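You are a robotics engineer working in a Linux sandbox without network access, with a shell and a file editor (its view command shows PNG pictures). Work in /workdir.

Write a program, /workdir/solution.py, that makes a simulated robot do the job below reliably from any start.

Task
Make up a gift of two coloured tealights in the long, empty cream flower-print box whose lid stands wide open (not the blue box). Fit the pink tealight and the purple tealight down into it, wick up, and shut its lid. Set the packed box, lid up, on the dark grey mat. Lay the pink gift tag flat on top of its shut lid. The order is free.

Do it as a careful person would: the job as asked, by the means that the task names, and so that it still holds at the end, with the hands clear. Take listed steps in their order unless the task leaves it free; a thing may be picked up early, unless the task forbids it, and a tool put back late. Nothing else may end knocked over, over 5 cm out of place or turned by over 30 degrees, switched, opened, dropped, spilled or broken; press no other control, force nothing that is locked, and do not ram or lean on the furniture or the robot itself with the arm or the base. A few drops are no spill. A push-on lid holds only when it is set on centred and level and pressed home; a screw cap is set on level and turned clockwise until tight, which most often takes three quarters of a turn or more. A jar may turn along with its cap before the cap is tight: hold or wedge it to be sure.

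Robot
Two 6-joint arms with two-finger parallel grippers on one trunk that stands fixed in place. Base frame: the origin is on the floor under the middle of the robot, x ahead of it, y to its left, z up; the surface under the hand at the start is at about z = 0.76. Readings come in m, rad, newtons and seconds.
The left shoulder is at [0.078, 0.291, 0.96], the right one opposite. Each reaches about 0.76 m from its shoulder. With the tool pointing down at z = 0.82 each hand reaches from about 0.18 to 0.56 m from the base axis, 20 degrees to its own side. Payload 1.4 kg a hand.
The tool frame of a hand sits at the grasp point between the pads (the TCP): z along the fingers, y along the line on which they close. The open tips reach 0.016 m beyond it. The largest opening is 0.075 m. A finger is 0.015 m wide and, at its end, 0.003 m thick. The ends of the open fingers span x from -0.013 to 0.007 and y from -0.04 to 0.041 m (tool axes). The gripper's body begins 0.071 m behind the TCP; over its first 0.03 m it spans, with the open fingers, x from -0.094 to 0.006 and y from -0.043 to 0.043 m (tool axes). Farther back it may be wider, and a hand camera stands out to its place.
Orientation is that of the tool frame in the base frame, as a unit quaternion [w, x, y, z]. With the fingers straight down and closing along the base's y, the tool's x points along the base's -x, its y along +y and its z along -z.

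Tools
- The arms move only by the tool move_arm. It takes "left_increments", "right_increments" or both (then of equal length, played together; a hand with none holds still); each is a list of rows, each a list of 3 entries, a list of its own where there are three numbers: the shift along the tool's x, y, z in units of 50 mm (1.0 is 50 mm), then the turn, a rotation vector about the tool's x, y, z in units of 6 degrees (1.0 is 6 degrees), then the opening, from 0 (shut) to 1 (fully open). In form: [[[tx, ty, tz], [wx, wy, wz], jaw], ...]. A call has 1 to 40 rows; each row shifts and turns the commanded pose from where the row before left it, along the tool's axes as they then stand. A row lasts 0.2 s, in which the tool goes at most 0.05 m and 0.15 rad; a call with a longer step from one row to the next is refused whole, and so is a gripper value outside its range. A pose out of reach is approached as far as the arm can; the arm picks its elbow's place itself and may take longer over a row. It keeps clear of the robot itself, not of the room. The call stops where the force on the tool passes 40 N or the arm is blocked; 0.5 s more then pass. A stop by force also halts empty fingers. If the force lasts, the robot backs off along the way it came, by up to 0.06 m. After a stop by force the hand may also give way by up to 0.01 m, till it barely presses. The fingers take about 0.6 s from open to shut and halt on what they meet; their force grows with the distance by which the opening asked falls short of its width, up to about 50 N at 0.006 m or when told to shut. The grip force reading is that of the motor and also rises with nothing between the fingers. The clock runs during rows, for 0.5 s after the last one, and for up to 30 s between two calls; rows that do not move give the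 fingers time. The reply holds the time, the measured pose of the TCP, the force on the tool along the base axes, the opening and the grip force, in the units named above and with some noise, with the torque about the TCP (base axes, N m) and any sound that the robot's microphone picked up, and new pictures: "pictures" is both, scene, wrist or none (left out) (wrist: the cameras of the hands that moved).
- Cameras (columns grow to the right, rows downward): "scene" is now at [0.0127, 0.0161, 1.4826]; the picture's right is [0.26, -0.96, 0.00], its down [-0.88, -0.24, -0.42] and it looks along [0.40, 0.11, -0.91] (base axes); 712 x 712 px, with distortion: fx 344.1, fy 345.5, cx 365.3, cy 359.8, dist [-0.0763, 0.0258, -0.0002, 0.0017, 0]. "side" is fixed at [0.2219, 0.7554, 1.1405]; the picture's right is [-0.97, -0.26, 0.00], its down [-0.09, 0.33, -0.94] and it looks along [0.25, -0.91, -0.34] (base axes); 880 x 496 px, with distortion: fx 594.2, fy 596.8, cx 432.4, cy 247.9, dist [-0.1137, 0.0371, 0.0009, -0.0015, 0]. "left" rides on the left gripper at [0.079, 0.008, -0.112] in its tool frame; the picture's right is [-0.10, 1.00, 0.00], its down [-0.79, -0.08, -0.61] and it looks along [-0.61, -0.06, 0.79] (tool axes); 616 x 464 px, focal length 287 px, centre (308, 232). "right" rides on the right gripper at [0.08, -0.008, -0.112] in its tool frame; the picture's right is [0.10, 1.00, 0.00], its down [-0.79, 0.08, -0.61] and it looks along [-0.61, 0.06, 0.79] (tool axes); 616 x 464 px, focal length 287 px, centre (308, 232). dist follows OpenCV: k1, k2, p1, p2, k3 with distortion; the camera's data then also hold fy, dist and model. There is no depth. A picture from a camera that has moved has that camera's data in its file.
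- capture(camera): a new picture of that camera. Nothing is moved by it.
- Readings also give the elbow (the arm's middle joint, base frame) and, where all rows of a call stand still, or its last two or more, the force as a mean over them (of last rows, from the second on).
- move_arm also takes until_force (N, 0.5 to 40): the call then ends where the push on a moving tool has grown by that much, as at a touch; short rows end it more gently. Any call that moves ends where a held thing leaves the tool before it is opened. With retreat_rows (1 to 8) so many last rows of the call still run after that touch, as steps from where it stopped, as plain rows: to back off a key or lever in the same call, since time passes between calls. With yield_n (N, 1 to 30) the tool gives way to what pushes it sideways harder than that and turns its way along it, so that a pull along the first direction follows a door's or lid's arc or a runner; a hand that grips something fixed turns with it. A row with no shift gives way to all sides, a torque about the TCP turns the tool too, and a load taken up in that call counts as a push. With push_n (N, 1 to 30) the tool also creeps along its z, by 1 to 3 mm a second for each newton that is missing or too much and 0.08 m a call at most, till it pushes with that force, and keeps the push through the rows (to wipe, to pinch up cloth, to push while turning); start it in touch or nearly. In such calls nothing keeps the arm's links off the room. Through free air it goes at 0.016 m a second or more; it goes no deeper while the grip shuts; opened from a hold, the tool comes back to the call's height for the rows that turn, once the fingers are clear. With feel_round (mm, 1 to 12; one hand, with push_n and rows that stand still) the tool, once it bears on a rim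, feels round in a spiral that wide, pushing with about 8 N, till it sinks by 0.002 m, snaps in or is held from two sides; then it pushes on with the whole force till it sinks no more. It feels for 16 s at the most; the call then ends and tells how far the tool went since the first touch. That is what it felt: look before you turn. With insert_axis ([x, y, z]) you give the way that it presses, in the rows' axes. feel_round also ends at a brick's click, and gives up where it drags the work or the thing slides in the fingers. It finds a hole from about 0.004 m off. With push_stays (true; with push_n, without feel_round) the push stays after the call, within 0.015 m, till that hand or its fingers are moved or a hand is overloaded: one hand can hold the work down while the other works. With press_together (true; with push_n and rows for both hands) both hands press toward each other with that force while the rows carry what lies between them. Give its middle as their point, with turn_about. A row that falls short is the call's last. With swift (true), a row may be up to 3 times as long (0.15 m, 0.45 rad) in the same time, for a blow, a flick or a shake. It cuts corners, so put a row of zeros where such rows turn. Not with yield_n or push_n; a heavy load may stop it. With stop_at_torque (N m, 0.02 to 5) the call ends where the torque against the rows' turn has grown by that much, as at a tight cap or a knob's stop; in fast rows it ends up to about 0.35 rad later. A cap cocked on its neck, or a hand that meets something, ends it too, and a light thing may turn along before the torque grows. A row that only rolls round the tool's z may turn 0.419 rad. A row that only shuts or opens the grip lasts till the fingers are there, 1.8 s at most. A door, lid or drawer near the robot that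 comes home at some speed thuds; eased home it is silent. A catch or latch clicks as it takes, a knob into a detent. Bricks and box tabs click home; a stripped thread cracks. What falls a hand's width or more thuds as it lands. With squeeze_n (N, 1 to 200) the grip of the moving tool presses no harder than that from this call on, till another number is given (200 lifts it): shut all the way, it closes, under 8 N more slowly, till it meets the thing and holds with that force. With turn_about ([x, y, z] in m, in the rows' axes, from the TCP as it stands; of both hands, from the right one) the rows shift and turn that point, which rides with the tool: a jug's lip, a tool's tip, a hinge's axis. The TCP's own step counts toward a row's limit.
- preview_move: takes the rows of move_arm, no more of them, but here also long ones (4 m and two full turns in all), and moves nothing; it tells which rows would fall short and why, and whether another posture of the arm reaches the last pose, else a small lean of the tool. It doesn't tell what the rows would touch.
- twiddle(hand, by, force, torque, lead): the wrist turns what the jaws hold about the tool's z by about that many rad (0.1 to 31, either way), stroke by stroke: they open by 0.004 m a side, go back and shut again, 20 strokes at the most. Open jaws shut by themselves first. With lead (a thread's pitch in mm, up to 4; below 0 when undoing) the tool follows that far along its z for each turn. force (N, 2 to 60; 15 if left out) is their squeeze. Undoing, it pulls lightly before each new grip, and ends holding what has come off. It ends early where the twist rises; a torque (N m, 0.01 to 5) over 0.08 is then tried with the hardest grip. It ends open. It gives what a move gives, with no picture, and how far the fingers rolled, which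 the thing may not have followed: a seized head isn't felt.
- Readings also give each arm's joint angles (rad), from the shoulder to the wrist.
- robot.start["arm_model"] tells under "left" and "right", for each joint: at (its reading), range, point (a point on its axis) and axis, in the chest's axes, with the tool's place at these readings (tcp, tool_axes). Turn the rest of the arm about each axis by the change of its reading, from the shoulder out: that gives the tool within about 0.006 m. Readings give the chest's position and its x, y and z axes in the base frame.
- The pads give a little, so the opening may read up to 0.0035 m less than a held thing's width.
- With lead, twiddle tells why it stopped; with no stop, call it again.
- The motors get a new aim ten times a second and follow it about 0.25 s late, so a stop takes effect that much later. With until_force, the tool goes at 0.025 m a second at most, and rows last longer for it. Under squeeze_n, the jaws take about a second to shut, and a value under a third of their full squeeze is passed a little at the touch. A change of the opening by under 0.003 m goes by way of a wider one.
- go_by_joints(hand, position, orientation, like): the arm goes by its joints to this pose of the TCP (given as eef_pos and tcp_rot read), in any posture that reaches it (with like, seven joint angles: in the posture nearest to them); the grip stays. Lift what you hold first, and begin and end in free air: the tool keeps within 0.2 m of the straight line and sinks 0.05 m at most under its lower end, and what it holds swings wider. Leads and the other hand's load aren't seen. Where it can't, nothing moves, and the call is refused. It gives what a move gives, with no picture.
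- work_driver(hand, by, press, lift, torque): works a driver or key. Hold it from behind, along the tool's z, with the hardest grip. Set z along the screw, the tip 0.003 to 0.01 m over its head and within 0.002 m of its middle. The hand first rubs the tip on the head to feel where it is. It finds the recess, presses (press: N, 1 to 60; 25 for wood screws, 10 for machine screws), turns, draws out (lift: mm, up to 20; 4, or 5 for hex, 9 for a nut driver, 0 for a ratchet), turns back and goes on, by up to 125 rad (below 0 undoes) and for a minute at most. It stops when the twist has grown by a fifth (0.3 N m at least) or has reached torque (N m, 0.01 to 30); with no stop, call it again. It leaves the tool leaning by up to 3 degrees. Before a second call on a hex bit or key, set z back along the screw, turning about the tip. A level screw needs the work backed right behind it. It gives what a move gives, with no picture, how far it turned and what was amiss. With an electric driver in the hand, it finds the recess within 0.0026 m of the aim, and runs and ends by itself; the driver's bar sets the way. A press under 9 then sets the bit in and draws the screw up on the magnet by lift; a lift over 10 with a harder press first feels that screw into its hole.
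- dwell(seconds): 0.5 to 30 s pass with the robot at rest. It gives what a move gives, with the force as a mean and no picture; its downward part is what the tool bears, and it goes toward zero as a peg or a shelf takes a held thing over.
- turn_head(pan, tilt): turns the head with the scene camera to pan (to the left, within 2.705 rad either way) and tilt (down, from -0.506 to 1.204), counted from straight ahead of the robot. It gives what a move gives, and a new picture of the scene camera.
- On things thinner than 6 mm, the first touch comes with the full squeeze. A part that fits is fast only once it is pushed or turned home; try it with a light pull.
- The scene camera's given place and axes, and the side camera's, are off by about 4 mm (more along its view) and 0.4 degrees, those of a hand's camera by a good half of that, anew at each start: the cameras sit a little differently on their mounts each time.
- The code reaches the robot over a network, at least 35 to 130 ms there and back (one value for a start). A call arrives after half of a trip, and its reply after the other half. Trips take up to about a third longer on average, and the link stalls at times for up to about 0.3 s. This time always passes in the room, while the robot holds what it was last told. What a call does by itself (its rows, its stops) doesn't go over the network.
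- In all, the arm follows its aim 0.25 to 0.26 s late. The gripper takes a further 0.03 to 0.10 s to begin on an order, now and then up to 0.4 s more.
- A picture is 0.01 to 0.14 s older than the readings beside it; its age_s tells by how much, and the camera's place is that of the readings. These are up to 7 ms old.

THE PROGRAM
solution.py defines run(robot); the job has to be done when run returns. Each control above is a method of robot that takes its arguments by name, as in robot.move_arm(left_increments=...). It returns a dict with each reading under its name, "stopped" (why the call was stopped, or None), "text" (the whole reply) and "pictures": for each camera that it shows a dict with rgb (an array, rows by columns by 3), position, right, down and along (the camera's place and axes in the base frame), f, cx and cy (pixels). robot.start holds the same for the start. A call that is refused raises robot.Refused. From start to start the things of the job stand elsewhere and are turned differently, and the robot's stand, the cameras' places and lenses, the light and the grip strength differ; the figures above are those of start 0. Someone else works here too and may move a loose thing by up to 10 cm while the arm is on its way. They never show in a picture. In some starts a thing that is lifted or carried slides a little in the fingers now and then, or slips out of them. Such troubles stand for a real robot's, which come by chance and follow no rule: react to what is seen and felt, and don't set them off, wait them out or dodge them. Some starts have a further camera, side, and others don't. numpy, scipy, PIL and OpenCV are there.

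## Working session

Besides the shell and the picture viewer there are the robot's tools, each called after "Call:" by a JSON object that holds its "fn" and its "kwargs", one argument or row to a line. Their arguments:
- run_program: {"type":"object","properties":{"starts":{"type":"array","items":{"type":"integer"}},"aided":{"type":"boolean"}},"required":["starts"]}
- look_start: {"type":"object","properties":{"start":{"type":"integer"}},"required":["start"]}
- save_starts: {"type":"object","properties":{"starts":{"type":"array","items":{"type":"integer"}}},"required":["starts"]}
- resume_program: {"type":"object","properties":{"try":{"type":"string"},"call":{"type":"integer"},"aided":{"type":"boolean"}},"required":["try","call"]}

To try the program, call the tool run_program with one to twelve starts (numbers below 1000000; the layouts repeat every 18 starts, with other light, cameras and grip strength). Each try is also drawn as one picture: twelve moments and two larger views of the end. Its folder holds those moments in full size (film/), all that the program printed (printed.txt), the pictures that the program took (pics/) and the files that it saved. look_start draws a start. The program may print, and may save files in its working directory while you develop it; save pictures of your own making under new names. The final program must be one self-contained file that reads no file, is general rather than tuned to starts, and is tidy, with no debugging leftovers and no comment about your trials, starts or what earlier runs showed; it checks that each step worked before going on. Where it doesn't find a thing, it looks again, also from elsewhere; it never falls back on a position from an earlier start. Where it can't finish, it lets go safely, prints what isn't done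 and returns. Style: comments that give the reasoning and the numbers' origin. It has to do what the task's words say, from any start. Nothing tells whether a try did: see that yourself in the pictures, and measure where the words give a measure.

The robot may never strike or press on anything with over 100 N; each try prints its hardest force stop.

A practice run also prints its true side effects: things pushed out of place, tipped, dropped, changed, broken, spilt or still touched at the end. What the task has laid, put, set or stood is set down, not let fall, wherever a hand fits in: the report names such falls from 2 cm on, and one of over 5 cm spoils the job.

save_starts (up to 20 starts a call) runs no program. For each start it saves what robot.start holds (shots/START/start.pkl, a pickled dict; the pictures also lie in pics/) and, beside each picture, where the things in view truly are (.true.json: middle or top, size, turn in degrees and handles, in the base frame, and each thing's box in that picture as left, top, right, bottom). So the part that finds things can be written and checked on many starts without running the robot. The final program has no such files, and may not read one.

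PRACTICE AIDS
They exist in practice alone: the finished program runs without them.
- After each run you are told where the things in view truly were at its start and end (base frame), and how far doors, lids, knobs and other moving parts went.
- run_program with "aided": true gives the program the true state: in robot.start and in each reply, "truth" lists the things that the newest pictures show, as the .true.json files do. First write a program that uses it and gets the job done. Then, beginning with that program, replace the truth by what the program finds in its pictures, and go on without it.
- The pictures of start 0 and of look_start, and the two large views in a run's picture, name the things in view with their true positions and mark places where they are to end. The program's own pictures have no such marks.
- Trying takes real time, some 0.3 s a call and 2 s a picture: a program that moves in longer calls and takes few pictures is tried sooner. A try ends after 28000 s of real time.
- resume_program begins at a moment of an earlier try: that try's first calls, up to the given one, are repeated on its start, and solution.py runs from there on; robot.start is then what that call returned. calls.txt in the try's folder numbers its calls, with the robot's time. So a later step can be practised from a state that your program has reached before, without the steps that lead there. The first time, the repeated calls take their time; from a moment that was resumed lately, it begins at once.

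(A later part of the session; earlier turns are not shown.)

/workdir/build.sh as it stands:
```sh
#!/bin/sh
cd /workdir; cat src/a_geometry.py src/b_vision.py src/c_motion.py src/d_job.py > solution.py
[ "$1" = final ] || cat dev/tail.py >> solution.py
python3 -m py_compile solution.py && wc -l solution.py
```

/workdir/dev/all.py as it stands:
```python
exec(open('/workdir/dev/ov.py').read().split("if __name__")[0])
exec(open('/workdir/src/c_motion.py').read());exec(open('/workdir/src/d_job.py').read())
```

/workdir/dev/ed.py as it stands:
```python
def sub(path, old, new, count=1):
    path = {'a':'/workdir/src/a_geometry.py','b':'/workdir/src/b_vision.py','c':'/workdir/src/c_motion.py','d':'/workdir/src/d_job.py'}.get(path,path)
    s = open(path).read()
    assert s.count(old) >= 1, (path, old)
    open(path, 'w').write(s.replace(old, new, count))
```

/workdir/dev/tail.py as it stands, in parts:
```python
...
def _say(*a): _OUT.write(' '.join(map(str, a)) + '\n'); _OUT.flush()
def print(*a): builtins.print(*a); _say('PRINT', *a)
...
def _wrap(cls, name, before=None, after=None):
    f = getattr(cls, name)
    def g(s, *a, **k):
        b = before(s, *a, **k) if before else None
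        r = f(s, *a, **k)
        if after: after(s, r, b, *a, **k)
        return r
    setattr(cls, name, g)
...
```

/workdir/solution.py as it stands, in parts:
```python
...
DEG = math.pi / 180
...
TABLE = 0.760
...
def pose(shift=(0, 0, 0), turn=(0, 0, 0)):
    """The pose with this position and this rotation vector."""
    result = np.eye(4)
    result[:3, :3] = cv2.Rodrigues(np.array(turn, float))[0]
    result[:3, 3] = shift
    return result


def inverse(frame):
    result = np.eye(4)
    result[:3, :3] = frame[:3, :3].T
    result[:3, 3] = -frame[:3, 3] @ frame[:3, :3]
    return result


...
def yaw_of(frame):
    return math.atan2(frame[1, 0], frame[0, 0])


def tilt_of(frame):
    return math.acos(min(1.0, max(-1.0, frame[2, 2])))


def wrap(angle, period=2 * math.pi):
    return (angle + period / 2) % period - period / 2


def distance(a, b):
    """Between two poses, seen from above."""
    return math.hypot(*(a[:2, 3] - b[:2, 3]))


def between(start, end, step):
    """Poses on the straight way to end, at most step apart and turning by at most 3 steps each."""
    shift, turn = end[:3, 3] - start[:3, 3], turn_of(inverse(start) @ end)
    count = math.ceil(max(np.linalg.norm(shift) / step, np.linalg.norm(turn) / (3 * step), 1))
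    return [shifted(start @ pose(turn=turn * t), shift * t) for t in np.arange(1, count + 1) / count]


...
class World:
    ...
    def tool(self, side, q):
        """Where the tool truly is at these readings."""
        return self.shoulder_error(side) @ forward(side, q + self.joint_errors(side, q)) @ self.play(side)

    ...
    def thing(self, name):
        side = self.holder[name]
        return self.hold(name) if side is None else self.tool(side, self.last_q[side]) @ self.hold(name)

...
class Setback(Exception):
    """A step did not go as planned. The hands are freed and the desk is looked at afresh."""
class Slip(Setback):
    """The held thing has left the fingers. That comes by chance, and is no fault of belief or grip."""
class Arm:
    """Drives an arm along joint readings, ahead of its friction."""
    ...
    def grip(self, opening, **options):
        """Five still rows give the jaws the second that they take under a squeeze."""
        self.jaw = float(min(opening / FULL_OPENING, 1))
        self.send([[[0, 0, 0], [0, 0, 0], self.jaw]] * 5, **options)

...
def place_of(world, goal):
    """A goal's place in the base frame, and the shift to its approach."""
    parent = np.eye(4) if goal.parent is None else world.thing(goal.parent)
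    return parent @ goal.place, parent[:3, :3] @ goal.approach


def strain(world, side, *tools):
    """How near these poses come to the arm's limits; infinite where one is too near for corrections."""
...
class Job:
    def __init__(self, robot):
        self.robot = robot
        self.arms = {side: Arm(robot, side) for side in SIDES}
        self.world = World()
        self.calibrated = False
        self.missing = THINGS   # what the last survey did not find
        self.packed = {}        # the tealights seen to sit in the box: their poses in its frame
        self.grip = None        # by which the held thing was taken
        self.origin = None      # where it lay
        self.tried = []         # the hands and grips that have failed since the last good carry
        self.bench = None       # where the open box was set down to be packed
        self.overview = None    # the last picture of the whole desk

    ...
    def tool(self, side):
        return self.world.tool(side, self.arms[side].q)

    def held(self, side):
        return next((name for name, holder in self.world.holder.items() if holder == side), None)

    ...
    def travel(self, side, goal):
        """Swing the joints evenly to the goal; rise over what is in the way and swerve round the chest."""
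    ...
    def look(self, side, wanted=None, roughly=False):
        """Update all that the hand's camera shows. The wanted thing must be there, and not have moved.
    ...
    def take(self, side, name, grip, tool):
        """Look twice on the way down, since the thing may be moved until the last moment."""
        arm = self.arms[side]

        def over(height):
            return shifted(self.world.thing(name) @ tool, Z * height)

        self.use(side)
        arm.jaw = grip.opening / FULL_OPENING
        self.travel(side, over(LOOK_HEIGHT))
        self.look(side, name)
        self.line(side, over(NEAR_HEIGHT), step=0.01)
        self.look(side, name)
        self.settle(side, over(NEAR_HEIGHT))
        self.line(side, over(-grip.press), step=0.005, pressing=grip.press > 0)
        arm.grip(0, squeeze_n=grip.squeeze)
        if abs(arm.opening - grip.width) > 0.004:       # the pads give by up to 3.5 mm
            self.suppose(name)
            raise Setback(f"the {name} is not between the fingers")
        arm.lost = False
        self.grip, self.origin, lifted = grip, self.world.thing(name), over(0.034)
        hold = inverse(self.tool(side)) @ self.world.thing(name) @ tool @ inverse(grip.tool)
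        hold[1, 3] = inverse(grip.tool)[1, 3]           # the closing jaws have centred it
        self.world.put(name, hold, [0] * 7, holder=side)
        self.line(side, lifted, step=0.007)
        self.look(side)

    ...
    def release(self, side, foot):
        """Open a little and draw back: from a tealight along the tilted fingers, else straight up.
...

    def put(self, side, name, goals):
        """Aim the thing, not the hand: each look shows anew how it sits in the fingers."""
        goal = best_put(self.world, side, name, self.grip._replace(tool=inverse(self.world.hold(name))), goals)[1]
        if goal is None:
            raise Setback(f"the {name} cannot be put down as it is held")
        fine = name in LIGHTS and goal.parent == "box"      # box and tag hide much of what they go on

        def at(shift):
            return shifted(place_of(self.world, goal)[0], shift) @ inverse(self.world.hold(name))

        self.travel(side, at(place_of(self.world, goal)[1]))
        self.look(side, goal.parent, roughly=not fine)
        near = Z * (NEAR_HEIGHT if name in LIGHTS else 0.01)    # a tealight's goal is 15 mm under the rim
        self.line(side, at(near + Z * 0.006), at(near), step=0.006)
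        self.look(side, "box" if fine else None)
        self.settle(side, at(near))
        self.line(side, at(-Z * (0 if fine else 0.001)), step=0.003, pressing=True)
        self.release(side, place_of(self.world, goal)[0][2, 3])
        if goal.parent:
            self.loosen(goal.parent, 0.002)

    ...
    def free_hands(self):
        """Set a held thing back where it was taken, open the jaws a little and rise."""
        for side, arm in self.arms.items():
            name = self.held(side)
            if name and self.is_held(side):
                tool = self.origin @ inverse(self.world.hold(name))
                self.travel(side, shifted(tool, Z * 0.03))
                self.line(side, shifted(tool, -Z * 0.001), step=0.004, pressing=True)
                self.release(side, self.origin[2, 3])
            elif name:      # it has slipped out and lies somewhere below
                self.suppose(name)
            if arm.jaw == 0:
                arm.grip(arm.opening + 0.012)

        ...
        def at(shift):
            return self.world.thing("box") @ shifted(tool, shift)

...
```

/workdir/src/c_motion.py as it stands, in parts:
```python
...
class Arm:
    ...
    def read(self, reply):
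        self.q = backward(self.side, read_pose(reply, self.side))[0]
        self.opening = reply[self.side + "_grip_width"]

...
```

View /workdir/v/m.png

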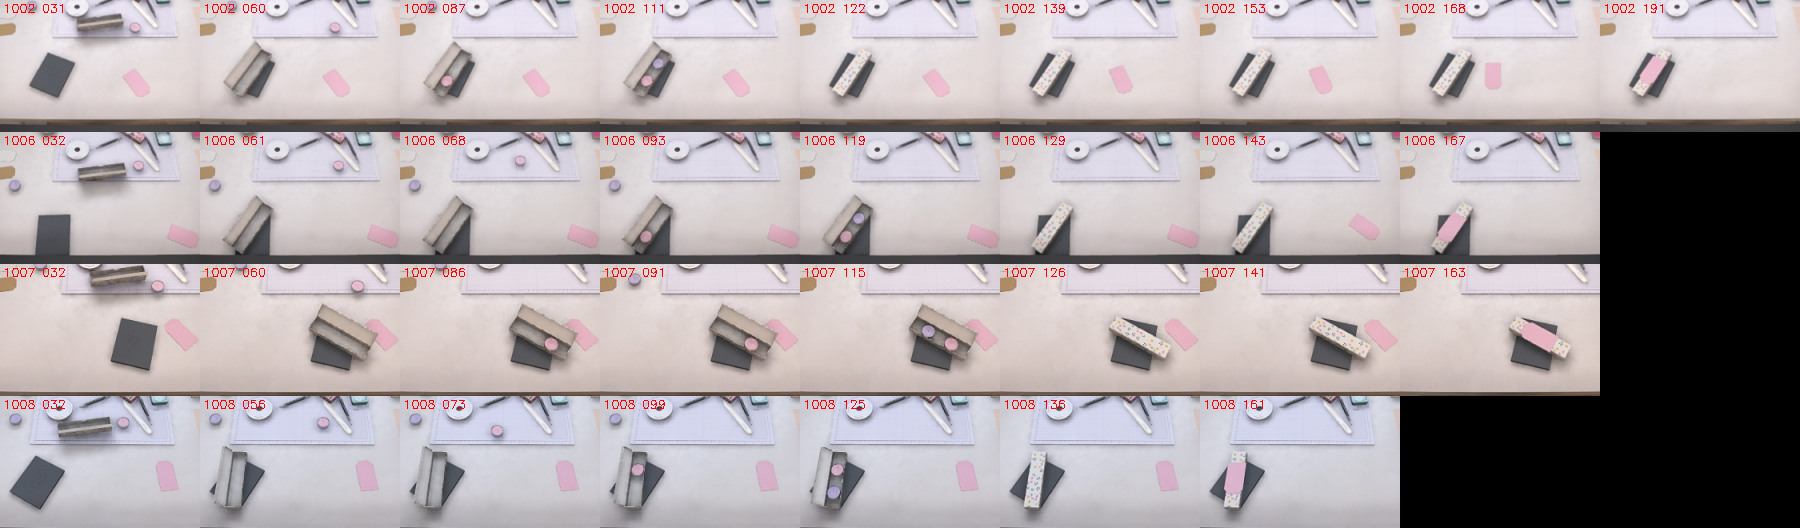

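```bash
cd /workdir && cat > /tmp/s.py <<'EOF'
import glob,re,collections
C=collections.Counter()
for f in sorted(glob.glob('runs/*/out.txt')):
    L=open(f).read().split('\n'); cur=None; stage=None; n=0
    for k,l in enumerate(L):
        m=re.match(r'== (take|put) (\w+) (\w+)',l)
        if m: cur=m[3]; stage=m[1]; n=0
        if ' line ' in l: n+=1
        if l.startswith('   !!') and 'left the tool' in l: C[cur,stage,n if stage=='put' else 'lift']+=1
print(C)
EOF
python3 /tmp/s.py; grep -h -A12 "== put .* pink" runs/059_start32*/out.txt | grep " line " | cut -c1-120 | head -20; sed -n 1,40p dev/b2.py | cut -c1-200
```

```text
Counter({('tag', 'put', 0): 19, ('tag', 'take', 'lift'): 6, ('tag', 'put', 1): 1, ('box', 'put', 0): 1, ('tag', 'put', 2): 1})
   56 line r to [354.1 139.1 833.9] err [-1.1 -0.4 -0.5] rot [-0.3  0.2  0.1] f [4.0, 8.4, -1.2] w 0.0348
   58 line r to [355.  139.9 823.4] err [0.9 0.9 4.7] rot [ 0.5 -0.6 -0. ] f [0.5, 1.7, 1.9] w 0.0348
   60 line r to [354.7 139.1 824. ] err [ 0.1 -0.9 -2.4] rot [-0.5  0.  -0.1] f [0.1, 1.1, 2.5] w 0.0348
   61 line r to [354.7 139.1 824. ] err [-0.7 -1.  -3.9] rot [-0.3  0.2 -0. ] f [0.1, -0.7, -1.4] w 0.0348
   62 line r to [354.7 139.1 802. ] err [0.4 1.6 1.7] rot [ 0.5  0.1 -0. ] f [-1.1, -1.0, 0.5] w 0.0348
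   54 line r to [289.  115.4 831.4] err [2.3 0.5 3.5] rot [ 0.3 -0.6  0. ] f [-3.0, -3.1, 2.2] w 0.0348
   56 line r to [289.6 116.3 820.9] err [-1.7 -1.9 -1.8] rot [-0.6  0.3 -0.1] f [-1.8, -2.6, 1.2] w 0.0348
   58 line r to [289.9 116.4 820.4] err [0.4 1.3 1.2] rot [ 0.3 -0.3 -0.2] f [-4.2, -5.1, 0.1] w 0.0348
   59 line r to [289.9 116.4 820.4] err [-0.  -0.1  0.6] rot [ 0.  -0.1  0.3] f [-3.1, -5.0, 0.9] w 0.0348
   60 line r to [289.9 116.4 798.4] err [-1.  -0.2 -0.8] rot [-0.3  0.3  0.2] f [-0.7, -0.9, 1.4] w 0.0348
   55 line r to [329.6 211.5 833. ] err [2.6 0.4 6. ] rot [ 0.3 -0.3 -0.3] f [-0.8, -5.0, 1.2] w 0.0351
   57 line r to [329.5 211.4 822.2] err [-0.5 -1.4 -2.8] rot [-0.4 -0.1  0.2] f [-4.8, -13.4, 0.6] w 0.0351
   59 line r to [328.8 210.4 822.8] err [ 0.1 -1.2 -5.7] rot [-0.5  0.2  0.1] f [1.7, 7.6, -1.4] w 0.0351
   60 line r to [328.8 210.4 822.8] err [-0.  -0.1 -1.8] rot [-0.1  0.2 -0.1] f [1.1, 6.1, -1.2] w 0.0351
# b2.py srcdir part : perturbed priors -> right / rejected / wrong
exec(open('/workdir/dev/all.py').read())
for f in 'a_geometry b_vision c_motion d_job'.split(): exec(open(f'/workdir/{sys.argv[1]}/{f}.py').read())
import collections
cv2.setNumThreads(1)
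B=pickle.load(open('dev/ref.pkl','rb'));C=collections.defaultdict(collections.Counter);t0=time.process_time();bad=[]
for k,(s,run,n,r,refd) in enumerate(B):
    if refd['state'][refd['index']['box'][6]]==0 or (s=='shut_lid' and B[k-1][0]=='shut_lid'): continue
    if k%int(os.environ.get('EVERY',2))!=int(os.environ.get('PART',0)): continue
    view,w,rgb=get({n:r},n);ref=World();ref.__dict__.update(refd)
    eye=apply(inverse(ref.thing('box')),ref.camera(view)[:3,3]);p,d,l=sample_edges(outline('box',eye,ref.lid),0.004)
    p=p[~l];p=p[~ref.hidden(view,apply(ref.thing('box'),p),'box')]
    def local(w): return apply(inverse(w.camera(view))@w.thing('box'),p)
    rng=np.random.default_rng(k)
    for kind in ('same','noise','moved'):
        w2=w.fork()
        if kind=='noise':
            e,V=np.linalg.eigh(w.cov);dz=V@(np.sqrt(np.maximum(e,0))*rng.normal(size=len(e)))*1.8
            dz[w.cov.diagonal()==0]=0
            for c in MOUNT_SPREAD: dz[w.index['mount',c]]*=0.5
            dz[w.index['swell']]=0
            w2.state=ref.state+dz
        if kind=='moved':
            w2.anchor['box']=w2.anchor['box']@pose((rng.choice([-1,1])*rng.uniform(0.01,0.05),rng.normal()*0.006,0),Z*rng.normal()*2*DEG)
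        j=Job.__new__(Job);j.world=w2
        ok=j.see_wanted(view,'box',False)
        d3=(local(j.world)-local(ref)).mean(0)@(inverse(ref.camera(view))@ref.thing('box'))[:3,:3];err=np.hypot(*d3[:2])
        res='reject' if not ok else 'right' if err<0.003 else 'off5' if err<0.006 else 'WRONG'
        C[kind,s][res]+=1;C[kind,'ALL'][res]+=1
        if res=='WRONG' or (kind=='same' and res!='right'): bad.append((kind,s,run[5:],n,res,round(err*1000)))
for k in sorted(C): print(k,dict(sorted(C[k].items())))
print('cpu',time.process_time()-t0);pickle.dump(bad,open(f'dev/bad_{sys.argv[1]}.pkl','wb'));print([b for b in bad if b[0]=='same'])
```

```bash
cd /workdir && cat > /tmp/e.py <<'EOF'
exec(open('/workdir/dev/ed.py').read())
sub('a', '''def wrap(angle, period=2 * math.pi):
    return (angle + period / 2) % period - period / 2


''', '')
sub('d', '''        self.travel(side, at(place_of(self.world, goal)[1]))
        self.look(side, goal.parent, roughly=not fine)
''', '''        over = at(place_of(self.world, goal)[1])
        if fine:
            self.travel(side, self.levelled(side, over))
        self.travel(side, over)
        self.look(side, goal.parent, roughly=not fine)
''')
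sub('d', '''    def put(self, side, name, goals):
''', '''    def levelled(self, side, tool):
        """The held thing there, but as level as the arm allows: a tilted tealight that slips may turn over."""
        hold = self.world.hold(self.held(side))
        level = pose((tool @ hold)[:3, 3], Z * yaw_of(tool @ hold)) @ inverse(hold)
        return next((way for way in [level, *between(level, tool, 0.03)] if strain(self.world, side, way) < 2), tool)

    def put(self, side, name, goals):
''')
EOF
python3 /tmp/e.py
cat > dev/x_slip.py <<'EOF'

# my own faults, to try the recovery: the jaws let go at a chance row while a tealight is carried
_F = {'left': {'pink': 2, 'purple': 2}, 'rng': None, 'armed': None, 'job': None}
_put0, _follow0 = Job.put, Arm.follow
def _put1(s, side, name, goals):
    if _F['rng'] is None: _F['rng'] = np.random.default_rng(int(s.world.thing('mat')[0, 3] * 1e6))
    _F['job'] = s
    if _F['left'].get(name):
        _F['left'][name] -= 1; _F['armed'] = name
    try: return _put0(s, side, name, goals)
    finally: _F['armed'] = None
def _follow1(a, path, pressing=False):
    name = _F['armed']
    if not name: return _follow0(a, path, pressing)
    _F['armed'] = None
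    k = max(1, int(len(path) * _F['rng'].uniform(0.1, 1)))
    _follow0(a, path[:k], pressing)
    w = _F['job'].world; T = w.tool(a.side, a.q) @ w.hold(name)
    print('FAULT', name, k, len(path), 'tilt', round(tilt_of(T) / DEG), 'height', round((T[2, 3] - TABLE) * 1000), 'box', round(distance(T, w.thing('box')) * 1000))
    a.grip(a.opening + 0.02); a.grip(0); a.lost = True
    raise Slip('let go on purpose')
Job.put, Arm.follow = _put1, _follow1
_wrap(Job, 'levelled', None, lambda s, r, b, side, tool: _say('   LEVEL', round(tilt_of(r @ s.world.hold(s.held(side))) / DEG), round(strain(s.world, side, r), 2), round(strain(s.world, side, tool), 2)))
EOF
./build.sh && cat dev/x_slip.py >> solution.py && python3 -m py_compile solution.py; awk 'length>115{print FILENAME": "FNR": "length}' src/*.py
```

```text
1807 solution.py
src/d_job.py: 350: 117
```

Call:
{"fn": "run_program", "kwargs": {
  "starts": [407,408,409,410,411,412],
  "aided": true
}}

```text
start 407: the program ran to its end; ended at 2477 s after 1077 calls; force stops 0; side effects: none; picture: runs/061_start407/film.png
truly, at the start (base frame, m): tealight middle [0.515, -0.069, 0.772], turned 41.0 degrees; flowered gift box top [0.485, 0.055, 0.766], turned 99.0 degrees; tealight middle [0.415, 0.28, 0.767], turned 1.0 degrees; flowered gift box lid middle [0.455, 0.05, 0.805], turned to 120.2 degrees (shut 0.0, open 135.0); flowered gift box middle [0.485, 0.055, 0.774], turned 99.0 degrees; piercing mat top [0.279, 0.166, 0.769], turned -136.0 degrees; chipboard tag middle [0.281, 0.011, 0.761], turned -32.0 degrees; piercing mat middle [0.279, 0.166, 0.764], turned -132.0 degrees; chipboard tag middle [0.465, 0.4, 0.761], turned -82.0 degrees; peach paper sheet middle [0.495, -0.4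, 0.76], its own corners [[0.417, -0.298, 0.761], [0.425, -0.508, 0.76], [0.573, -0.502, 0.76], [0.565, -0.293, 0.76]], 100% lying open; ribbon middle [0.55, 0.137, 0.771], its own corners [[0.52, 0.152, 0.776], [0.52, 0.152, 0.767], [0.531, 0.107, 0.767], [0.53, 0.107, 0.776]], 13% lying open; peach ribbon spool middle [0.552, 0.137, 0.771], turned -90.0 degrees; chipboard tag middle [0.54, 0.41, 0.761], turned -96.0 degrees; powdered tag middle [0.455, -0.625, 0.761], turned -85.0 degrees; bead pot lid middle [0.66, 0.257, 0.784], turned -90.0 degrees; bead pot middle [0.663, 0.257, 0.773], turned -90.0 degrees
truly, at the end (base frame, m): tealight middle [0.319, 0.131, 0.788], turned 116.0 degrees; flowered gift box top [0.28, 0.166, 0.77], turned -31.0 degrees; tealight middle [0.415, 0.28, 0.767], turned 1.0 degrees; flowered gift box lid middle [0.295, 0.193, 0.808], turned to 122.7 degrees (shut 0.0, open 135.0); flowered gift box middle [0.28, 0.166, 0.778], turned -31.0 degrees; piercing mat top [0.279, 0.166, 0.769], turned -136.0 degrees; chipboard tag middle [0.281, 0.011, 0.761], turned -32.0 degrees; powdered tag middle [0.455, -0.625, 0.761], turned -85.0 degrees; chipboard tag middle [0.465, 0.4, 0.761], turned -82.0 degrees; score board middle [0.5, 0.604, 0.767], turned -90.0 degrees; peach paper sheet middle [0.495, -0.4, 0.76], its own corners [[0.417, -0.298, 0.761], [0.425, -0.508, 0.76], [0.573, -0.502, 0.76], [0.565, -0.293, 0.76]], 100% lying open; heat tile middle [0.5, -0.76, 0.763], turned -90.0 degrees
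truly, parts that move: flowered gift box lid turns from 0 (shut) to 135 (open) degrees: 120.2 at the start, 120.2 to 122.7 on the way, 122.7 at the end; green gift box lid turns from 0 (shut) to 135 (open) degrees: -0 at the start, -0 to -0 on the way, -0 at the end; press crank turns from 0 (shut) to 360 (open) degrees: -0 at the start, -0 to -0 on the way, -0 at the end
FAULT pink 12 19 tilt 0 height 52 box 132
Looking afresh: let go on purpose
FAULT pink 19 46 tilt 7 height 48 box 54
Looking afresh: let go on purpose
Looking afresh: not found: pink
Looking afresh: not found: pink
Looking afresh: not found: pink
Looking afresh: not found: pink
Looking afresh: not found: pink
Looking afresh: not found: pink
Looking afresh: not found: pink
Looking afresh: not found: pink
Looking afresh: not found: pink
Looking afresh: not found: pink
Looking afresh: not found: pink
Looking afresh: not found: pink
Looking afresh: not found: pink
Looking afresh: not found: pink
Looking afresh: not found: pink
Looking afresh: not found: pink
Looking afresh: not found: pink
Looking afresh: not found: pink
Looking afresh: not found: pink
Looking afresh: not found: pink
Looking afresh: not found: pink
Looking afresh: not found: pink
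Not done: finding the pink

start 408: the program ran to its end; ended at 986 s after 389 calls; force stops 0; side effects: none; picture: runs/061_start408/film.png
truly, at the start (base frame, m): tealight middle [0.511, -0.118, 0.772], turned -130.0 degrees; flowered gift box top [0.535, 0.005, 0.766], turned 99.0 degrees; tealight middle [0.616, 0.258, 0.767], turned 136.0 degrees; flowered gift box lid middle [0.505, 0.0, 0.805], turned to 120.2 degrees (shut 0.0, open 135.0); flowered gift box middle [0.535, 0.005, 0.774], turned 99.0 degrees; piercing mat top [0.342, 0.154, 0.769], turned 154.0 degrees; chipboard tag middle [0.312, -0.112, 0.761], turned -146.0 degrees; piercing mat middle [0.342, 0.154, 0.764], turned 158.0 degrees; chipboard tag middle [0.515, 0.35, 0.761], turned -82.0 degrees; peach paper sheet middle [0.545, -0.45, 0.76], its own corners [[0.467, -0.348, 0.761], [0.475, -0.558, 0.76], [0.623, -0.552, 0.76], [0.615, -0.342, 0.76]], 100% lying open; ribbon middle [0.6, 0.087, 0.771], its own corners [[0.57, 0.102, 0.776], [0.57, 0.102, 0.767], [0.581, 0.057, 0.767], [0.58, 0.057, 0.776]], 13% lying open; peach ribbon spool middle [0.602, 0.087, 0.771], turned -90.0 degrees; chipboard tag middle [0.59, 0.36, 0.761], turned -96.0 degrees; powdered tag middle [0.505, -0.675, 0.761], turned -85.0 degrees; bead pot lid middle [0.71, 0.208, 0.784], turned -90.0 degrees; bead pot middle [0.713, 0.208, 0.773], turned -90.0 degrees
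truly, at the end (base frame, m): tealight middle [0.319, 0.171, 0.777], turned 5.0 degrees; flowered gift box top [0.346, 0.155, 0.77], turned -29.0 degrees; tealight middle [0.324, 0.135, 0.787], turned -26.0 degrees; flowered gift box lid middle [0.363, 0.185, 0.805], turned to 135.0 degrees (shut 0.0, open 135.0); flowered gift box middle [0.346, 0.155, 0.778], turned -29.0 degrees; piercing mat top [0.342, 0.155, 0.769], turned 154.0 degrees; chipboard tag middle [0.312, -0.112, 0.761], turned -146.0 degrees; powdered tag middle [0.505, -0.675, 0.761], turned -85.0 degrees; score board middle [0.55, 0.554, 0.767], turned -90.0 degrees; chipboard tag middle [0.515, 0.35, 0.761], turned -82.0 degrees
truly, parts that move: flowered gift box lid turns from 0 (shut) to 135 (open) degrees: 120.2 at the start, 120.2 to 135 on the way, 135 at the end; punch lever turns from 0 (shut) to 20 (open) degrees: -0 at the start, -0 to -0 on the way, -0 at the end; press crank turns from 0 (shut) to 360 (open) degrees: -0 at the start, -0 to -0 on the way, -0 at the end
FAULT pink 10 23 tilt 1 height 50 box 151
Looking afresh: let go on purpose
FAULT pink 8 44 tilt 6 height 37 box 130
Looking afresh: let go on purpose
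FAULT purple 43 44 tilt 0 height 55 box 33
Looking afresh: let go on purpose
FAULT purple 48 76 tilt 21 height 54 box 16
Looking afresh: let go on purpose
Looking afresh: the purple is not where it was
Looking afresh: the purple is not where it was
Looking afresh: the purple is not between the fingers
Looking afresh: not found: purple
Looking afresh: not found: purple
Looking afresh: not found: purple
Looking afresh: not found: purple
Looking afresh: not found: purple
Looking afresh: not found: purple
Not done: finding the purple

start 409: the program ran to its end; ended at 629 s after 169 calls; force stops 0; side effects: gift box tipped; picture: runs/061_start409/film.png
truly, at the start (base frame, m): tealight middle [0.559, -0.169, 0.772], turned -171.0 degrees; flowered gift box top [0.585, -0.045, 0.766], turned 99.0 degrees; tealight middle [0.488, 0.176, 0.767], turned -36.0 degrees; flowered gift box lid middle [0.555, -0.05, 0.805], turned to 120.2 degrees (shut 0.0, open 135.0); flowered gift box middle [0.585, -0.045, 0.774], turned 99.0 degrees; piercing mat top [0.318, 0.025, 0.769], turned -168.0 degrees; chipboard tag middle [0.286, -0.159, 0.761], turned 110.0 degrees; piercing mat middle [0.318, 0.025, 0.764], turned -164.0 degrees; chipboard tag middle [0.565, 0.3, 0.761], turned -82.0 degrees; ribbon middle [0.65, 0.037, 0.771], its own corners [[0.62, 0.052, 0.776], [0.62, 0.052, 0.767], [0.631, 0.007, 0.767], [0.63, 0.007, 0.776]], 13% lying open; peach ribbon spool middle [0.652, 0.037, 0.771], turned -90.0 degrees; bone folder middle [0.629, -0.207, 0.768], turned -148.0 degrees; chipboard tag middle [0.64, 0.31, 0.761], turned -96.0 degrees; grid pad middle [0.67, -0.098, 0.762], turned -90.0 degrees; paper piercer middle [0.682, -0.066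, 0.77], turned -64.0 degrees
truly, at the end (base frame, m): tealight middle [0.403, 0.22, 0.768], turned 0.0 degrees; flowered gift box top [0.376, 0.259, 0.78], turned 150.0 degrees; tealight middle [0.488, 0.176, 0.767], turned -36.0 degrees; flowered gift box lid middle [0.355, 0.223, 0.761], turned to 90.0 degrees (shut 0.0, open 135.0); flowered gift box middle [0.372, 0.251, 0.78], turned 150.0 degrees; piercing mat top [0.316, 0.021, 0.769], turned -168.0 degrees; chipboard tag middle [0.286, -0.159, 0.761], turned 110.0 degrees
truly, parts that move: flowered gift box lid turns from 0 (shut) to 135 (open) degrees: 120.2 at the start, 89.9 to 135 on the way, 90 at the end
FAULT pink 22 23 tilt 0 height 55 box 31
Looking afresh: let go on purpose
Looking afresh: the pink is not seen in the hand
Looking afresh: the right arm stopped: it fell short
Looking afresh: the right arm stopped: it fell short
Looking afresh: the box is not where it was
Looking afresh: the box is not where it was
Looking afresh: the box is not where it was
Looking afresh: there is no place for the box where the hands can work
Looking afresh: there is no place for the box where the hands can work
Looking afresh: there is no place for the box where the hands can work
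Not done: bringing the open box within reach; packing the pink tealight; packing the purple tealight; shutting the lid; setting the box on the mat; laying the tag on the lid

start 410: the program ran to its end; ended at 1003 s after 432 calls; force stops 0; side effects: none; picture: runs/061_start410/film.png
truly, at the start (base frame, m): tealight middle [0.529, -0.073, 0.772], turned 167.0 degrees; flowered gift box top [0.535, 0.055, 0.766], turned 99.0 degrees; tealight middle [0.453, 0.317, 0.767], turned 124.0 degrees; flowered gift box lid middle [0.505, 0.05, 0.805], turned to 120.2 degrees (shut 0.0, open 135.0); flowered gift box middle [0.535, 0.055, 0.774], turned 99.0 degrees; piercing mat top [0.342, 0.151, 0.769], turned 117.0 degrees; chipboard tag middle [0.411, -0.086, 0.761], turned 82.0 degrees; piercing mat middle [0.342, 0.151, 0.764], turned 121.0 degrees; bone folder middle [0.579, -0.107, 0.768], turned -148.0 degrees; ribbon middle [0.6, 0.137, 0.771], its own corners [[0.57, 0.152, 0.776], [0.57, 0.152, 0.767], [0.581, 0.107, 0.767], [0.58, 0.107, 0.776]], 13% lying open; peach ribbon spool middle [0.602, 0.137, 0.771], turned -90.0 degrees; ball stylus middle [0.609, -0.132, 0.77], turned -164.0 degrees; chipboard tag middle [0.515, 0.4, 0.761], turned -82.0 degrees; grid pad middle [0.62, 0.002, 0.762], turned -90.0 degrees; paper piercer middle [0.632, 0.034, 0.77], turned -64.0 degrees; tape runner middle [0.685, -0.178, 0.773], turned 6.0 degrees
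truly, at the end (base frame, m): tealight middle [0.466, 0.026, 0.778], turned -60.0 degrees; flowered gift box top [0.343, 0.148, 0.77], turned -15.0 degrees; tealight middle [0.453, 0.317, 0.767], turned 124.0 degrees; flowered gift box lid middle [0.351, 0.178, 0.808], turned to 122.3 degrees (shut 0.0, open 135.0); flowered gift box middle [0.343, 0.148, 0.778], turned -15.0 degrees; piercing mat top [0.342, 0.151, 0.769], turned 117.0 degrees; chipboard tag middle [0.411, -0.086, 0.761], turned 82.0 degrees; powdered tag middle [0.505, -0.625, 0.761], turned -85.0 degrees; chipboard tag middle [0.515, 0.4, 0.761], turned -82.0 degrees; score board middle [0.55, 0.604, 0.767], turned -90.0 degrees
truly, parts that move: flowered gift box lid turns from 0 (shut) to 135 (open) degrees: 120.2 at the start, 120.2 to 122.3 on the way, 122.3 at the end; press crank turns from 0 (shut) to 360 (open) degrees: -0 at the start, -0 to -0 on the way, -0 at the end
FAULT pink 11 30 tilt 3 height 43 box 198
Looking afresh: let go on purpose
FAULT pink 13 18 tilt 1 height 55 box 74
Looking afresh: let go on purpose
Looking afresh: not found: pink
Looking afresh: not found: pink
Looking afresh: not found: pink
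Looking afresh: the pink is not where it was
Looking afresh: not found: pink
Looking afresh: not found: pink
Looking afresh: not found: pink
Looking afresh: not found: pink
Looking afresh: not found: pink
Looking afresh: not found: pink
Not done: finding the pink

start 411: the program ran to its end; ended at 888 s after 226 calls; force stops 0; side effects: none; picture: runs/061_start411/film.png
truly, at the start (base frame, m): tealight middle [0.537, -0.075, 0.772], turned 9.0 degrees; flowered gift box top [0.509, 0.052, 0.766], turned 77.0 degrees; tealight middle [0.644, 0.338, 0.767], turned 102.0 degrees; flowered gift box lid middle [0.479, 0.058, 0.805], turned to 120.9 degrees (shut 0.0, open 135.0); flowered gift box middle [0.509, 0.052, 0.774], turned 77.0 degrees; piercing mat top [0.297, 0.127, 0.769], turned -79.0 degrees; chipboard tag middle [0.243, -0.029, 0.761], turned -109.0 degrees; piercing mat middle [0.297, 0.127, 0.764], turned -75.0 degrees; peach paper sheet middle [0.545, -0.4, 0.76], its own corners [[0.467, -0.298, 0.761], [0.475, -0.508, 0.76], [0.623, -0.502, 0.76], [0.615, -0.293, 0.76]], 100% lying open; ribbon middle [0.6, 0.137, 0.771], its own corners [[0.57, 0.152, 0.776], [0.57, 0.152, 0.767], [0.581, 0.107, 0.767], [0.58, 0.107, 0.776]], 13% lying open; peach ribbon spool middle [0.602, 0.137, 0.771], turned -90.0 degrees; powdered tag middle [0.505, -0.625, 0.761], turned -85.0 degrees; chipboard tag middle [0.515, 0.4, 0.761], turned -82.0 degrees; grid pad middle [0.62, 0.002, 0.762], turned -90.0 degrees; paper piercer middle [0.632, 0.034, 0.77], turned -64.0 degrees; bone folder middle [0.579, -0.107, 0.768], turned -148.0 degrees
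truly, at the end (base frame, m): tealight middle [0.296, 0.127, 0.786], turned 138.0 degrees; flowered gift box top [0.3, 0.129, 0.77], turned -32.0 degrees; tealight middle [0.644, 0.338, 0.767], turned 102.0 degrees; flowered gift box lid middle [0.318, 0.158, 0.805], turned to 135.0 degrees (shut 0.0, open 135.0); flowered gift box middle [0.3, 0.129, 0.778], turned -32.0 degrees; piercing mat top [0.297, 0.127, 0.769], turned -79.0 degrees; chipboard tag middle [0.243, -0.029, 0.761], turned -109.0 degrees; powdered tag middle [0.505, -0.625, 0.761], turned -85.0 degrees; chipboard tag middle [0.515, 0.4, 0.761], turned -82.0 degrees
truly, parts that move: flowered gift box lid turns from 0 (shut) to 135 (open) degrees: 120.9 at the start, 120.9 to 135 on the way, 135 at the end; green gift box lid turns from 0 (shut) to 135 (open) degrees: -0 at the start, -0 to -0 on the way, -0 at the end
FAULT pink 20 26 tilt 1 height 65 box 44
Looking afresh: let go on purpose
FAULT pink 50 74 tilt 15 height 53 box 6
Looking afresh: let go on purpose
Not done: finding the pink

start 412: the program ran to its end; ended at 541 s after 174 calls; force stops 0; side effects: none; picture: runs/061_start412/film.png
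truly, at the start (base frame, m): tealight middle [0.483, -0.127, 0.772], turned -174.0 degrees; flowered gift box top [0.46, 0.0, 0.766], turned 98.0 degrees; tealight middle [0.41, 0.292, 0.767], turned -87.0 degrees; flowered gift box lid middle [0.43, -0.004, 0.805], turned to 120.9 degrees (shut 0.0, open 135.0); flowered gift box middle [0.46, 0.0, 0.774], turned 98.0 degrees; piercing mat top [0.245, 0.147, 0.769], turned 178.0 degrees; chipboard tag middle [0.238, -0.247, 0.761], turned -113.0 degrees; piercing mat middle [0.245, 0.147, 0.764], turned -178.0 degrees; chipboard tag middle [0.465, 0.35, 0.761], turned -82.0 degrees; ribbon middle [0.55, 0.087, 0.771], its own corners [[0.52, 0.102, 0.776], [0.52, 0.102, 0.767], [0.531, 0.057, 0.767], [0.53, 0.057, 0.776]], 13% lying open; peach ribbon spool middle [0.552, 0.087, 0.771], turned -90.0 degrees; peach paper sheet middle [0.495, -0.45, 0.76], its own corners [[0.417, -0.348, 0.761], [0.425, -0.558, 0.76], [0.573, -0.552, 0.76], [0.565, -0.343, 0.76]], 100% lying open; chipboard tag middle [0.54, 0.36, 0.761], turned -96.0 degrees; bead pot lid middle [0.66, 0.207, 0.784], turned -90.0 degrees; powdered tag middle [0.455, -0.675, 0.761], turned -85.0 degrees; bead pot middle [0.663, 0.207, 0.773], turned -90.0 degrees
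truly, at the end (base frame, m): tealight middle [0.224, 0.166, 0.777], turned -162.0 degrees; flowered gift box top [0.254, 0.148, 0.77], turned -31.0 degrees; tealight middle [0.282, 0.141, 0.788], turned 19.0 degrees; flowered gift box lid middle [0.271, 0.178, 0.806], turned to 132.1 degrees (shut 0.0, open 135.0); flowered gift box middle [0.254, 0.148, 0.778], turned -31.0 degrees; piercing mat top [0.245, 0.147, 0.769], turned 178.0 degrees; chipboard tag middle [0.238, -0.247, 0.761], turned -113.0 degrees; powdered tag middle [0.455, -0.675, 0.761], turned -85.0 degrees; score board middle [0.5, 0.554, 0.767], turned -90.0 degrees; peach paper sheet middle [0.495, -0.45, 0.76], its own corners [[0.417, -0.348, 0.761], [0.425, -0.558, 0.76], [0.573, -0.552, 0.76], [0.565, -0.343, 0.76]], 100% lying open; chipboard tag middle [0.465, 0.35, 0.761], turned -82.0 degrees
truly, parts that move: flowered gift box lid turns from 0 (shut) to 135 (open) degrees: 120.9 at the start, 120.9 to 132.1 on the way, 132.1 at the end; green gift box lid turns from 0 (shut) to 135 (open) degrees: -0 at the start, -0 to -0 on the way, -0 at the end
FAULT pink 3 20 tilt 5 height 38 box 327
Looking afresh: let go on purpose
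FAULT pink 3 30 tilt 2 height 40 box 292
Looking afresh: let go on purpose
FAULT purple 13 65 tilt 8 height 37 box 159
Looking afresh: let go on purpose
FAULT purple 53 65 tilt 5 height 69 box 32
Looking afresh: let go on purpose
Looking afresh: no hand can bring the purple to its place
Looking afresh: no hand can bring the purple to its place
Looking afresh: no hand can bring the purple to its place
Looking afresh: no hand can bring the purple to its place
Looking afresh: no hand can bring the purple to its place
Looking afresh: no hand can bring the purple to its place
Not done: packing the purple tealight; shutting the lid; laying the tag on the lid
```

```bash
cd /workdir && grep -h LEVEL runs/061_*/out.txt | sort | uniq -c | sort -k3,3n | awk '{printf "%s/%s/%s  ", $3,$4,$5}'; echo; awk '/FAULT/{p=1} p' runs/061_start409/out.txt | grep -v -E "fit [0-9]+ scene|search" | cut -c1-175 | head -75
```

```text
0/0.25/0.21  0/0.25/0.28  0/0.25/0.36  0/0.27/0.25  0/0.27/0.29  0/0.29/0.25  0/0.3/0.25  0/0.32/0.32  0/0.33/0.48  0/0.34/0.24  0/0.35/0.24  0/0.37/0.55  0/0.38/0.38  0/0.23/0.24  14/0.69/0.45  14/0.77/0.49  
PRINT FAULT pink 22 23 tilt 0 height 55 box 31
   52 grip (0.05500000000000001,) -> 0.0548 moved [-0.4 -0.6 -0.8] f [0.0, -0.5, 0.9]
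   53 grip (0,) -> 0.0 moved [-0.3  0.  -0.2] f [-0.2, -1.1, 1.2]
PRINT Looking afresh: let go on purpose
   54 grip (0,) -> 0.0 moved [ 0.   0.  -0.1] f [0.8, -0.4, 1.5]
   55 grip (0.012,) -> 0.0123 moved [-0.1 -0.  -0.1] f [-0.3, -0.5, 0.8]
== survey [] call 55 t=187
   56 line r to [ 152.3 -553.7  976. ] err [ 1.5 -0.8  1.1] rot [-0.1 -0.2 -0.2] f [0.7, 0.2, -1.7] w 0.0123
== pack ['pink'] call 57 t=194
== inspect ['pink'] call 57 t=194
   58 line r to [317.9  28.1 864.7] err [-1.6  0.4  1.7] rot [ 0.1 -0.2  0.2] f [0.0, 0.0, 1.7] w 0.0749
      fit 59 right mat 0.82/34 s0 d [-0.  0. -0.] at [318.4  27.4 760.1] tilt 0.0 yaw 16.1 truth-est [-0.4 -3.4 -0.1] tilt 0
      fit 59 right box 0.81/166 s4 d [ 0.3  0.4 -0.2] at [318.4  28.9 769. ] tilt 0.1 yaw 134.8 lid 131 truth-est [ 0.6 -2.9  0. ] tilt 0
      fit 59 right pink 0.38/24 s3 d [4.6 1.9 3.5] at [305.   57.7 773.5] tilt 6.5 truth-est [ -9.  -10.7  -4.5] tilt 32 BAD
   packed {}
== survey [] call 59 t=202
   60 line r to [ 152.3 -553.7  976. ] err [-0.2 -0.3 -1.1] rot [-0.1  0.1 -0.1] f [-0.1, -0.8, -1.5] w 0.0749
== pack ['pink'] call 61 t=211
== inspect ['pink'] call 61 t=211
   62 line r to [318.1  28.4 864.6] err [-3.5 -2.  -0.4] rot [-0.1  0.2  0.3] f [-0.3, 0.5, 0.3] w 0.0749
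      fit 63 right mat 0.81/36 s0 d [-0. -0.  0.] at [318.1  27.2 760.1] tilt 0.1 yaw 16.2 truth-est [-0.1 -3.2 -0.1] tilt 0
      fit 63 right box 0.82/161 s1 d [ 0.1  0.1 -0.1] at [318.4  28.9 768.9] tilt 0.1 yaw 134.8 lid 132 truth-est [ 0.6 -2.9  0.1] tilt 0
      fit 63 right pink 0.71/24 s22 d [ 0.4 -2.3  0.9] at [297.8  56.7 770.8] tilt 24.6 truth-est [-1.8 -9.7 -1.8] tilt 32
   packed {}
== take right pink lean 30 at [-5.7  0.  20.9] call 63
   64 line r to [301.1  58.6 852.1] err [ 1.7 -0.6 -2.7] rot [-0.2 -0.  -0.2] f [-6.1, -7.2, -0.5] w 0.0537
      fit 65 right mat 0.72/40 s1 d [-0. -0.  0.] at [318.1  27.7 760.1] tilt 0.1 yaw 16.2 truth-est [-0.1 -3.7 -0.1] tilt 0
      fit 65 right box 0.90/166 s5 d [ 0.1  0.1 -0.2] at [318.5  29.6 768.7] tilt 0.1 yaw 134.8 lid 125 truth-est [ 0.5 -3.6  0.3] tilt 0
      fit 65 right pink 1.00/22 s20 d [-3.7 -5.3  4.1] at [294.2  51.4 775. ] tilt 32.8 truth-est [ 1.8 -4.4 -6. ] tilt 32
   66 line r to [299.4  55.6 817.5] err [-0.2  1.8  3.3] rot [ 0.3 -0.1 -0. ] f [-4.3, -4.0, -0.1] w 0.0537
      fit 67 right mat 0.77/47 s2 d [-0.  -0.1  0.2] at [318.3  28.9 760.3] tilt 0.1 yaw 16.2 truth-est [-0.3 -4.9 -0.3] tilt 0
      fit 67 right box 0.85/143 s3 d [-0.   0.   0.1] at [318.9  30.9 768.7] tilt 0.1 yaw 134.8 lid 124 truth-est [ 0.1 -4.9  0.3] tilt 0
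      fit 67 right pink 1.00/21 s7 d [-0.5 -0.7  0.6] at [293.7  50.6 775.7] tilt 34.1 truth-est [ 2.3 -3.6 -6.7] tilt 32
   68 line r to [299.2  55.1 818.1] err [0.1 0.9 0.6] rot [ 0.2 -0.2  0. ] f [-3.5, -2.7, 1.2] w 0.0537
   69 line r to [299.2  55.1 796.1] err [ 0.2 -0.5  1.3] rot [ 0.   0.1 -0.1] f [-2.4, -3.5, 2.1] w 0.0537
   70 grip (0,) -> 0.0352 moved [ 0.8  0.4 -1.5] f [0.3, 0.9, 2.6]
   71 line r to [299.2  55.1 830.1] err [-0.  -0.5 -5.2] rot [-0.6  0.6  0.1] f [0.7, 0.8, -2.5] w 0.0352
      fit 72 right pink 0.50/32 s10 d [2.3 3.6 5.9] at [295.6  53.1 810.7] tilt 39.6 truth-est [  6.4  -1.1 -12.7] tilt 47 BAD
      fit 72 right pink 0.50/32 s2 d [2.2 2.4 8.2] at [295.4  52.  813. ] tilt 42.6 truth-est [  6.6   0.  -15. ] tilt 47 BAD
PRINT Looking afresh: the pink is not seen in the hand
   73 grip (0,) -> 0.0352 moved [0.1 0.1 0.2] f [0.0, 1.2, -1.5]
   74 line r to [296.6  59.8 825.1] err [15.9 25.5 -9.2] rot [ 6.6 -4.4 -0. ] f [-3.6, -6.0, -0.7] w 0.0352
PRINT Looking afresh: the right arm stopped: it fell short
   77 grip (0,) -> 0.0352 moved [0.8 0.2 1.1] f [-1.3, -3.9, 0.1]
   78 line r to [296.6  59.8 825.1] err [ 16.7  27.4 -10.4] rot [ 6.9 -4.1  0.1] f [0.1, 0.5, -0.6] w 0.0352
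PRINT Looking afresh: the right arm stopped: it fell short
   81 grip (0,) -> 0.0352 moved [0.3 0.  0.8] f [-0.1, 0.4, 0.5]
   82 line r to [296.6  59.8 825.1] err [16.2 27.4 -8.5] rot [ 7.  -4.3  0. ] f [0.5, 0.5, 0.4] w 0.0352
   83 line r to [296.6  59.8 794.1] err [ 9.6 14.7  9.6] rot [ 3.9 -2.5 -0.1] f [-0.2, -1.3, 4.7] w 0.0352
== release ['right'] call 83 t=263
   84 grip (0.0465,) -> 0.0459 moved [-0.4 -1.4  0.6] f [-0.2, -0.8, 5.5]
   85 line r to [286.8  72.6 850.2] err [ 12.6  21.5 -12.6] rot [ 5.5 -2.7 -0.2] f [4.0, 6.6, -1.8] w 0.0462
== survey [] call 85 t=267
   86 line r to [ 152.3 -553.7  976. ] err [-0.4  2.1 -1.9] rot [ 0.6 -0.1  0. ] f [3.7, -5.9, 2.3] w 0.0462
== calibrate ['left'] call 87 t=275
   88 line l to [303.5   6.2 890.2] err [-0.8 -2.1  0.1] rot [-0.4 -0.1  0.3] f [-2.6, 4.9, -1.9] w 0.0747
      fit 89 left mat 0.77/60 s5 d [-3.6  3.2 -0. ] at [311.1  28.9 760. ] tilt 0.1 yaw 16.1 truth-est [ 4.9 -6.9  0. ] tilt 0
      fit 89 left box 0.44/109 s74 d [  6.5   2.6 -15.5] at [341.9  55.  753.8] tilt 0.6 yaw -56.1 lid 135 truth-est [-19.9 -28.   15.2] tilt 90 BAD
      fit 89 left pink 0.61/23 s99 d [ -2.1   1.3 -11.4] at [301.2  75.3 757.5] tilt 1.7 truth-est [ 5.8 -9.3 12.5] tilt 0 BAD
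      fit 89 left purple 1.00/32 s4 d [ 1.   1.  -1.9] at [481.4 184.2 760.5] tilt 1.1 truth-est [ 6.6 -8.2 -0.5] tilt 0
   91 line l to [275.2   2.8 884. ] err [ 0.8  1.2 -1.6] rot [ 0.1  0.1 -0.1] f [1.9, -2.7, -0.5] w 0.0747
      fit 92 left mat 0.56/62 s3 d [ 0.9 -1.2  0. ] at [312.4  28.  760.1] tilt 0.1 yaw 16.0 truth-est [ 3.6 -6.  -0.1] tilt 0 BAD
   93 line l to [325.1  19.6 891.5] err [-1.   0.4  0.6] rot [ 0.3 -0.  -0.1] f [-3.2, 1.6, -0.1] w 0.0747
      fit 94 left mat 0.80/60 s7 d [ 1.  -1.6  0. ] at [312.5  27.6 760.1] tilt 0.1 yaw 16.0 truth-est [ 3.5 -5.6 -0.1] tilt 0
      fit 94 left box 0.69/89 s22 d [ 1.9  0.9 -7.1] at [338.7  52.  762.1] tilt 2.6 yaw -55.4 lid 122 truth-est [-16.7 -25.    6.9] tilt 90
      fit 94 left tag 1.00/44 s5 d [ 0.7 -0.8 -3. ] at [ 283.4 -153.7  759.4] tilt 0.9 yaw 110.6 truth-est [ 2.6 -5.3  0.6] tilt 0
      fit 94 left pink 0.76/17 s1 d [-1.1 -0.8  1.2] at [303.3  70.4 770.1] tilt 0.1 truth-est [ 3.7 -4.4 -0.1] tilt 0
      fit 94 left purple 1.00/32 s1 d [ 1.   0.9 -0.1] at [483.1 181.2 759.1] tilt 0.6 truth-est [ 4.9 -5.2  0.9] tilt 0
   95 line l to [287.   73.6 879.9] err [-0.  -0.8 -0.4] rot [0.1 0.1 0.3] f [3.4, -3.9, -0.5] w 0.0747
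      fit 96 left mat 0.77/75 s6 d [ 2.1 -1.9 -0. ] at [314.8  24.8 760.2] tilt 0.1 yaw 16.1 truth-est [ 1.2 -2.8 -0.2] tilt 0
      fit 96 left box 0.41/157 s8 d [ 3.5  1.3 -5.2] at [342.6  49.6 763.9] tilt 0.8 yaw -56.3 lid 135 truth-est [-20.6 -22.6   5.1] tilt 90 BAD
      fit 96 left pink 0.94/18 s1 d [-0.8 -0.5  0.3] at [306.2  69.4 769.2] tilt 0.7 truth-est [ 0.8 -3.4  0.8] tilt 0
      fit 96 left fingers 1.00/72 s9
      fit 96 left fingers 1.00/72 s4
      fit 96 left fingers 1.00/72 s4
```

```bash
cd /workdir && cat > /tmp/e.py <<'EOF'
exec(open('/workdir/dev/ed.py').read())
sub('d', '''        return next((way for way in [level, *between(level, tool, 0.03)] if strain(self.world, side, way) < 2), tool)
''', '''        ways = [level, *between(level, tool, 0.03)]
        return next((way for way in ways if strain(self.world, side, way) < 1), tool)
''')
sub('d', '''        self.origin = None      # where it lay
''', '''        self.origin = None      # the tool's pose there, and the height of the thing's foot
''')
sub('d', '''        self.grip, self.origin, lifted = grip, self.world.thing(name), over(0.034)
''', '''        self.grip, self.origin, lifted = grip, (self.tool(side), self.world.thing(name)[2, 3]), over(0.034)
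''')
sub('d', '''                tool = self.origin @ inverse(self.world.hold(name))
''', '''                tool, foot = self.origin
''')
sub('d', '''                self.release(side, self.origin[2, 3])
''', '''                self.release(side, foot)
''')
EOF
python3 /tmp/e.py
cat > dev/x_back.py <<'EOF'

# my own faults, to try setting back: the first look over the goal fails once for each thing
_F = {'left': {'box', 'pink', 'purple', 'tag'}}
_look0 = Job.look
def _look1(s, side, wanted=None, roughly=False):
    name = s.held(side)
    if wanted and name in _F['left']:
        _F['left'].remove(name); raise Setback('set back on purpose: ' + name)
    return _look0(s, side, wanted, roughly)
Job.look = _look1
_wrap(Job, 'levelled', None, lambda s, r, b, side, tool: _say('   LEVEL', round(tilt_of(r @ s.world.hold(s.held(side))) / DEG), round(strain(s.world, side, r), 2), round(strain(s.world, side, tool), 2)))
EOF
./build.sh && cat dev/x_back.py >> solution.py && python3 -m py_compile solution.py; awk 'length>115{print FILENAME": "FNR": "length}' src/*.py
```

```text
1808 solution.py
```

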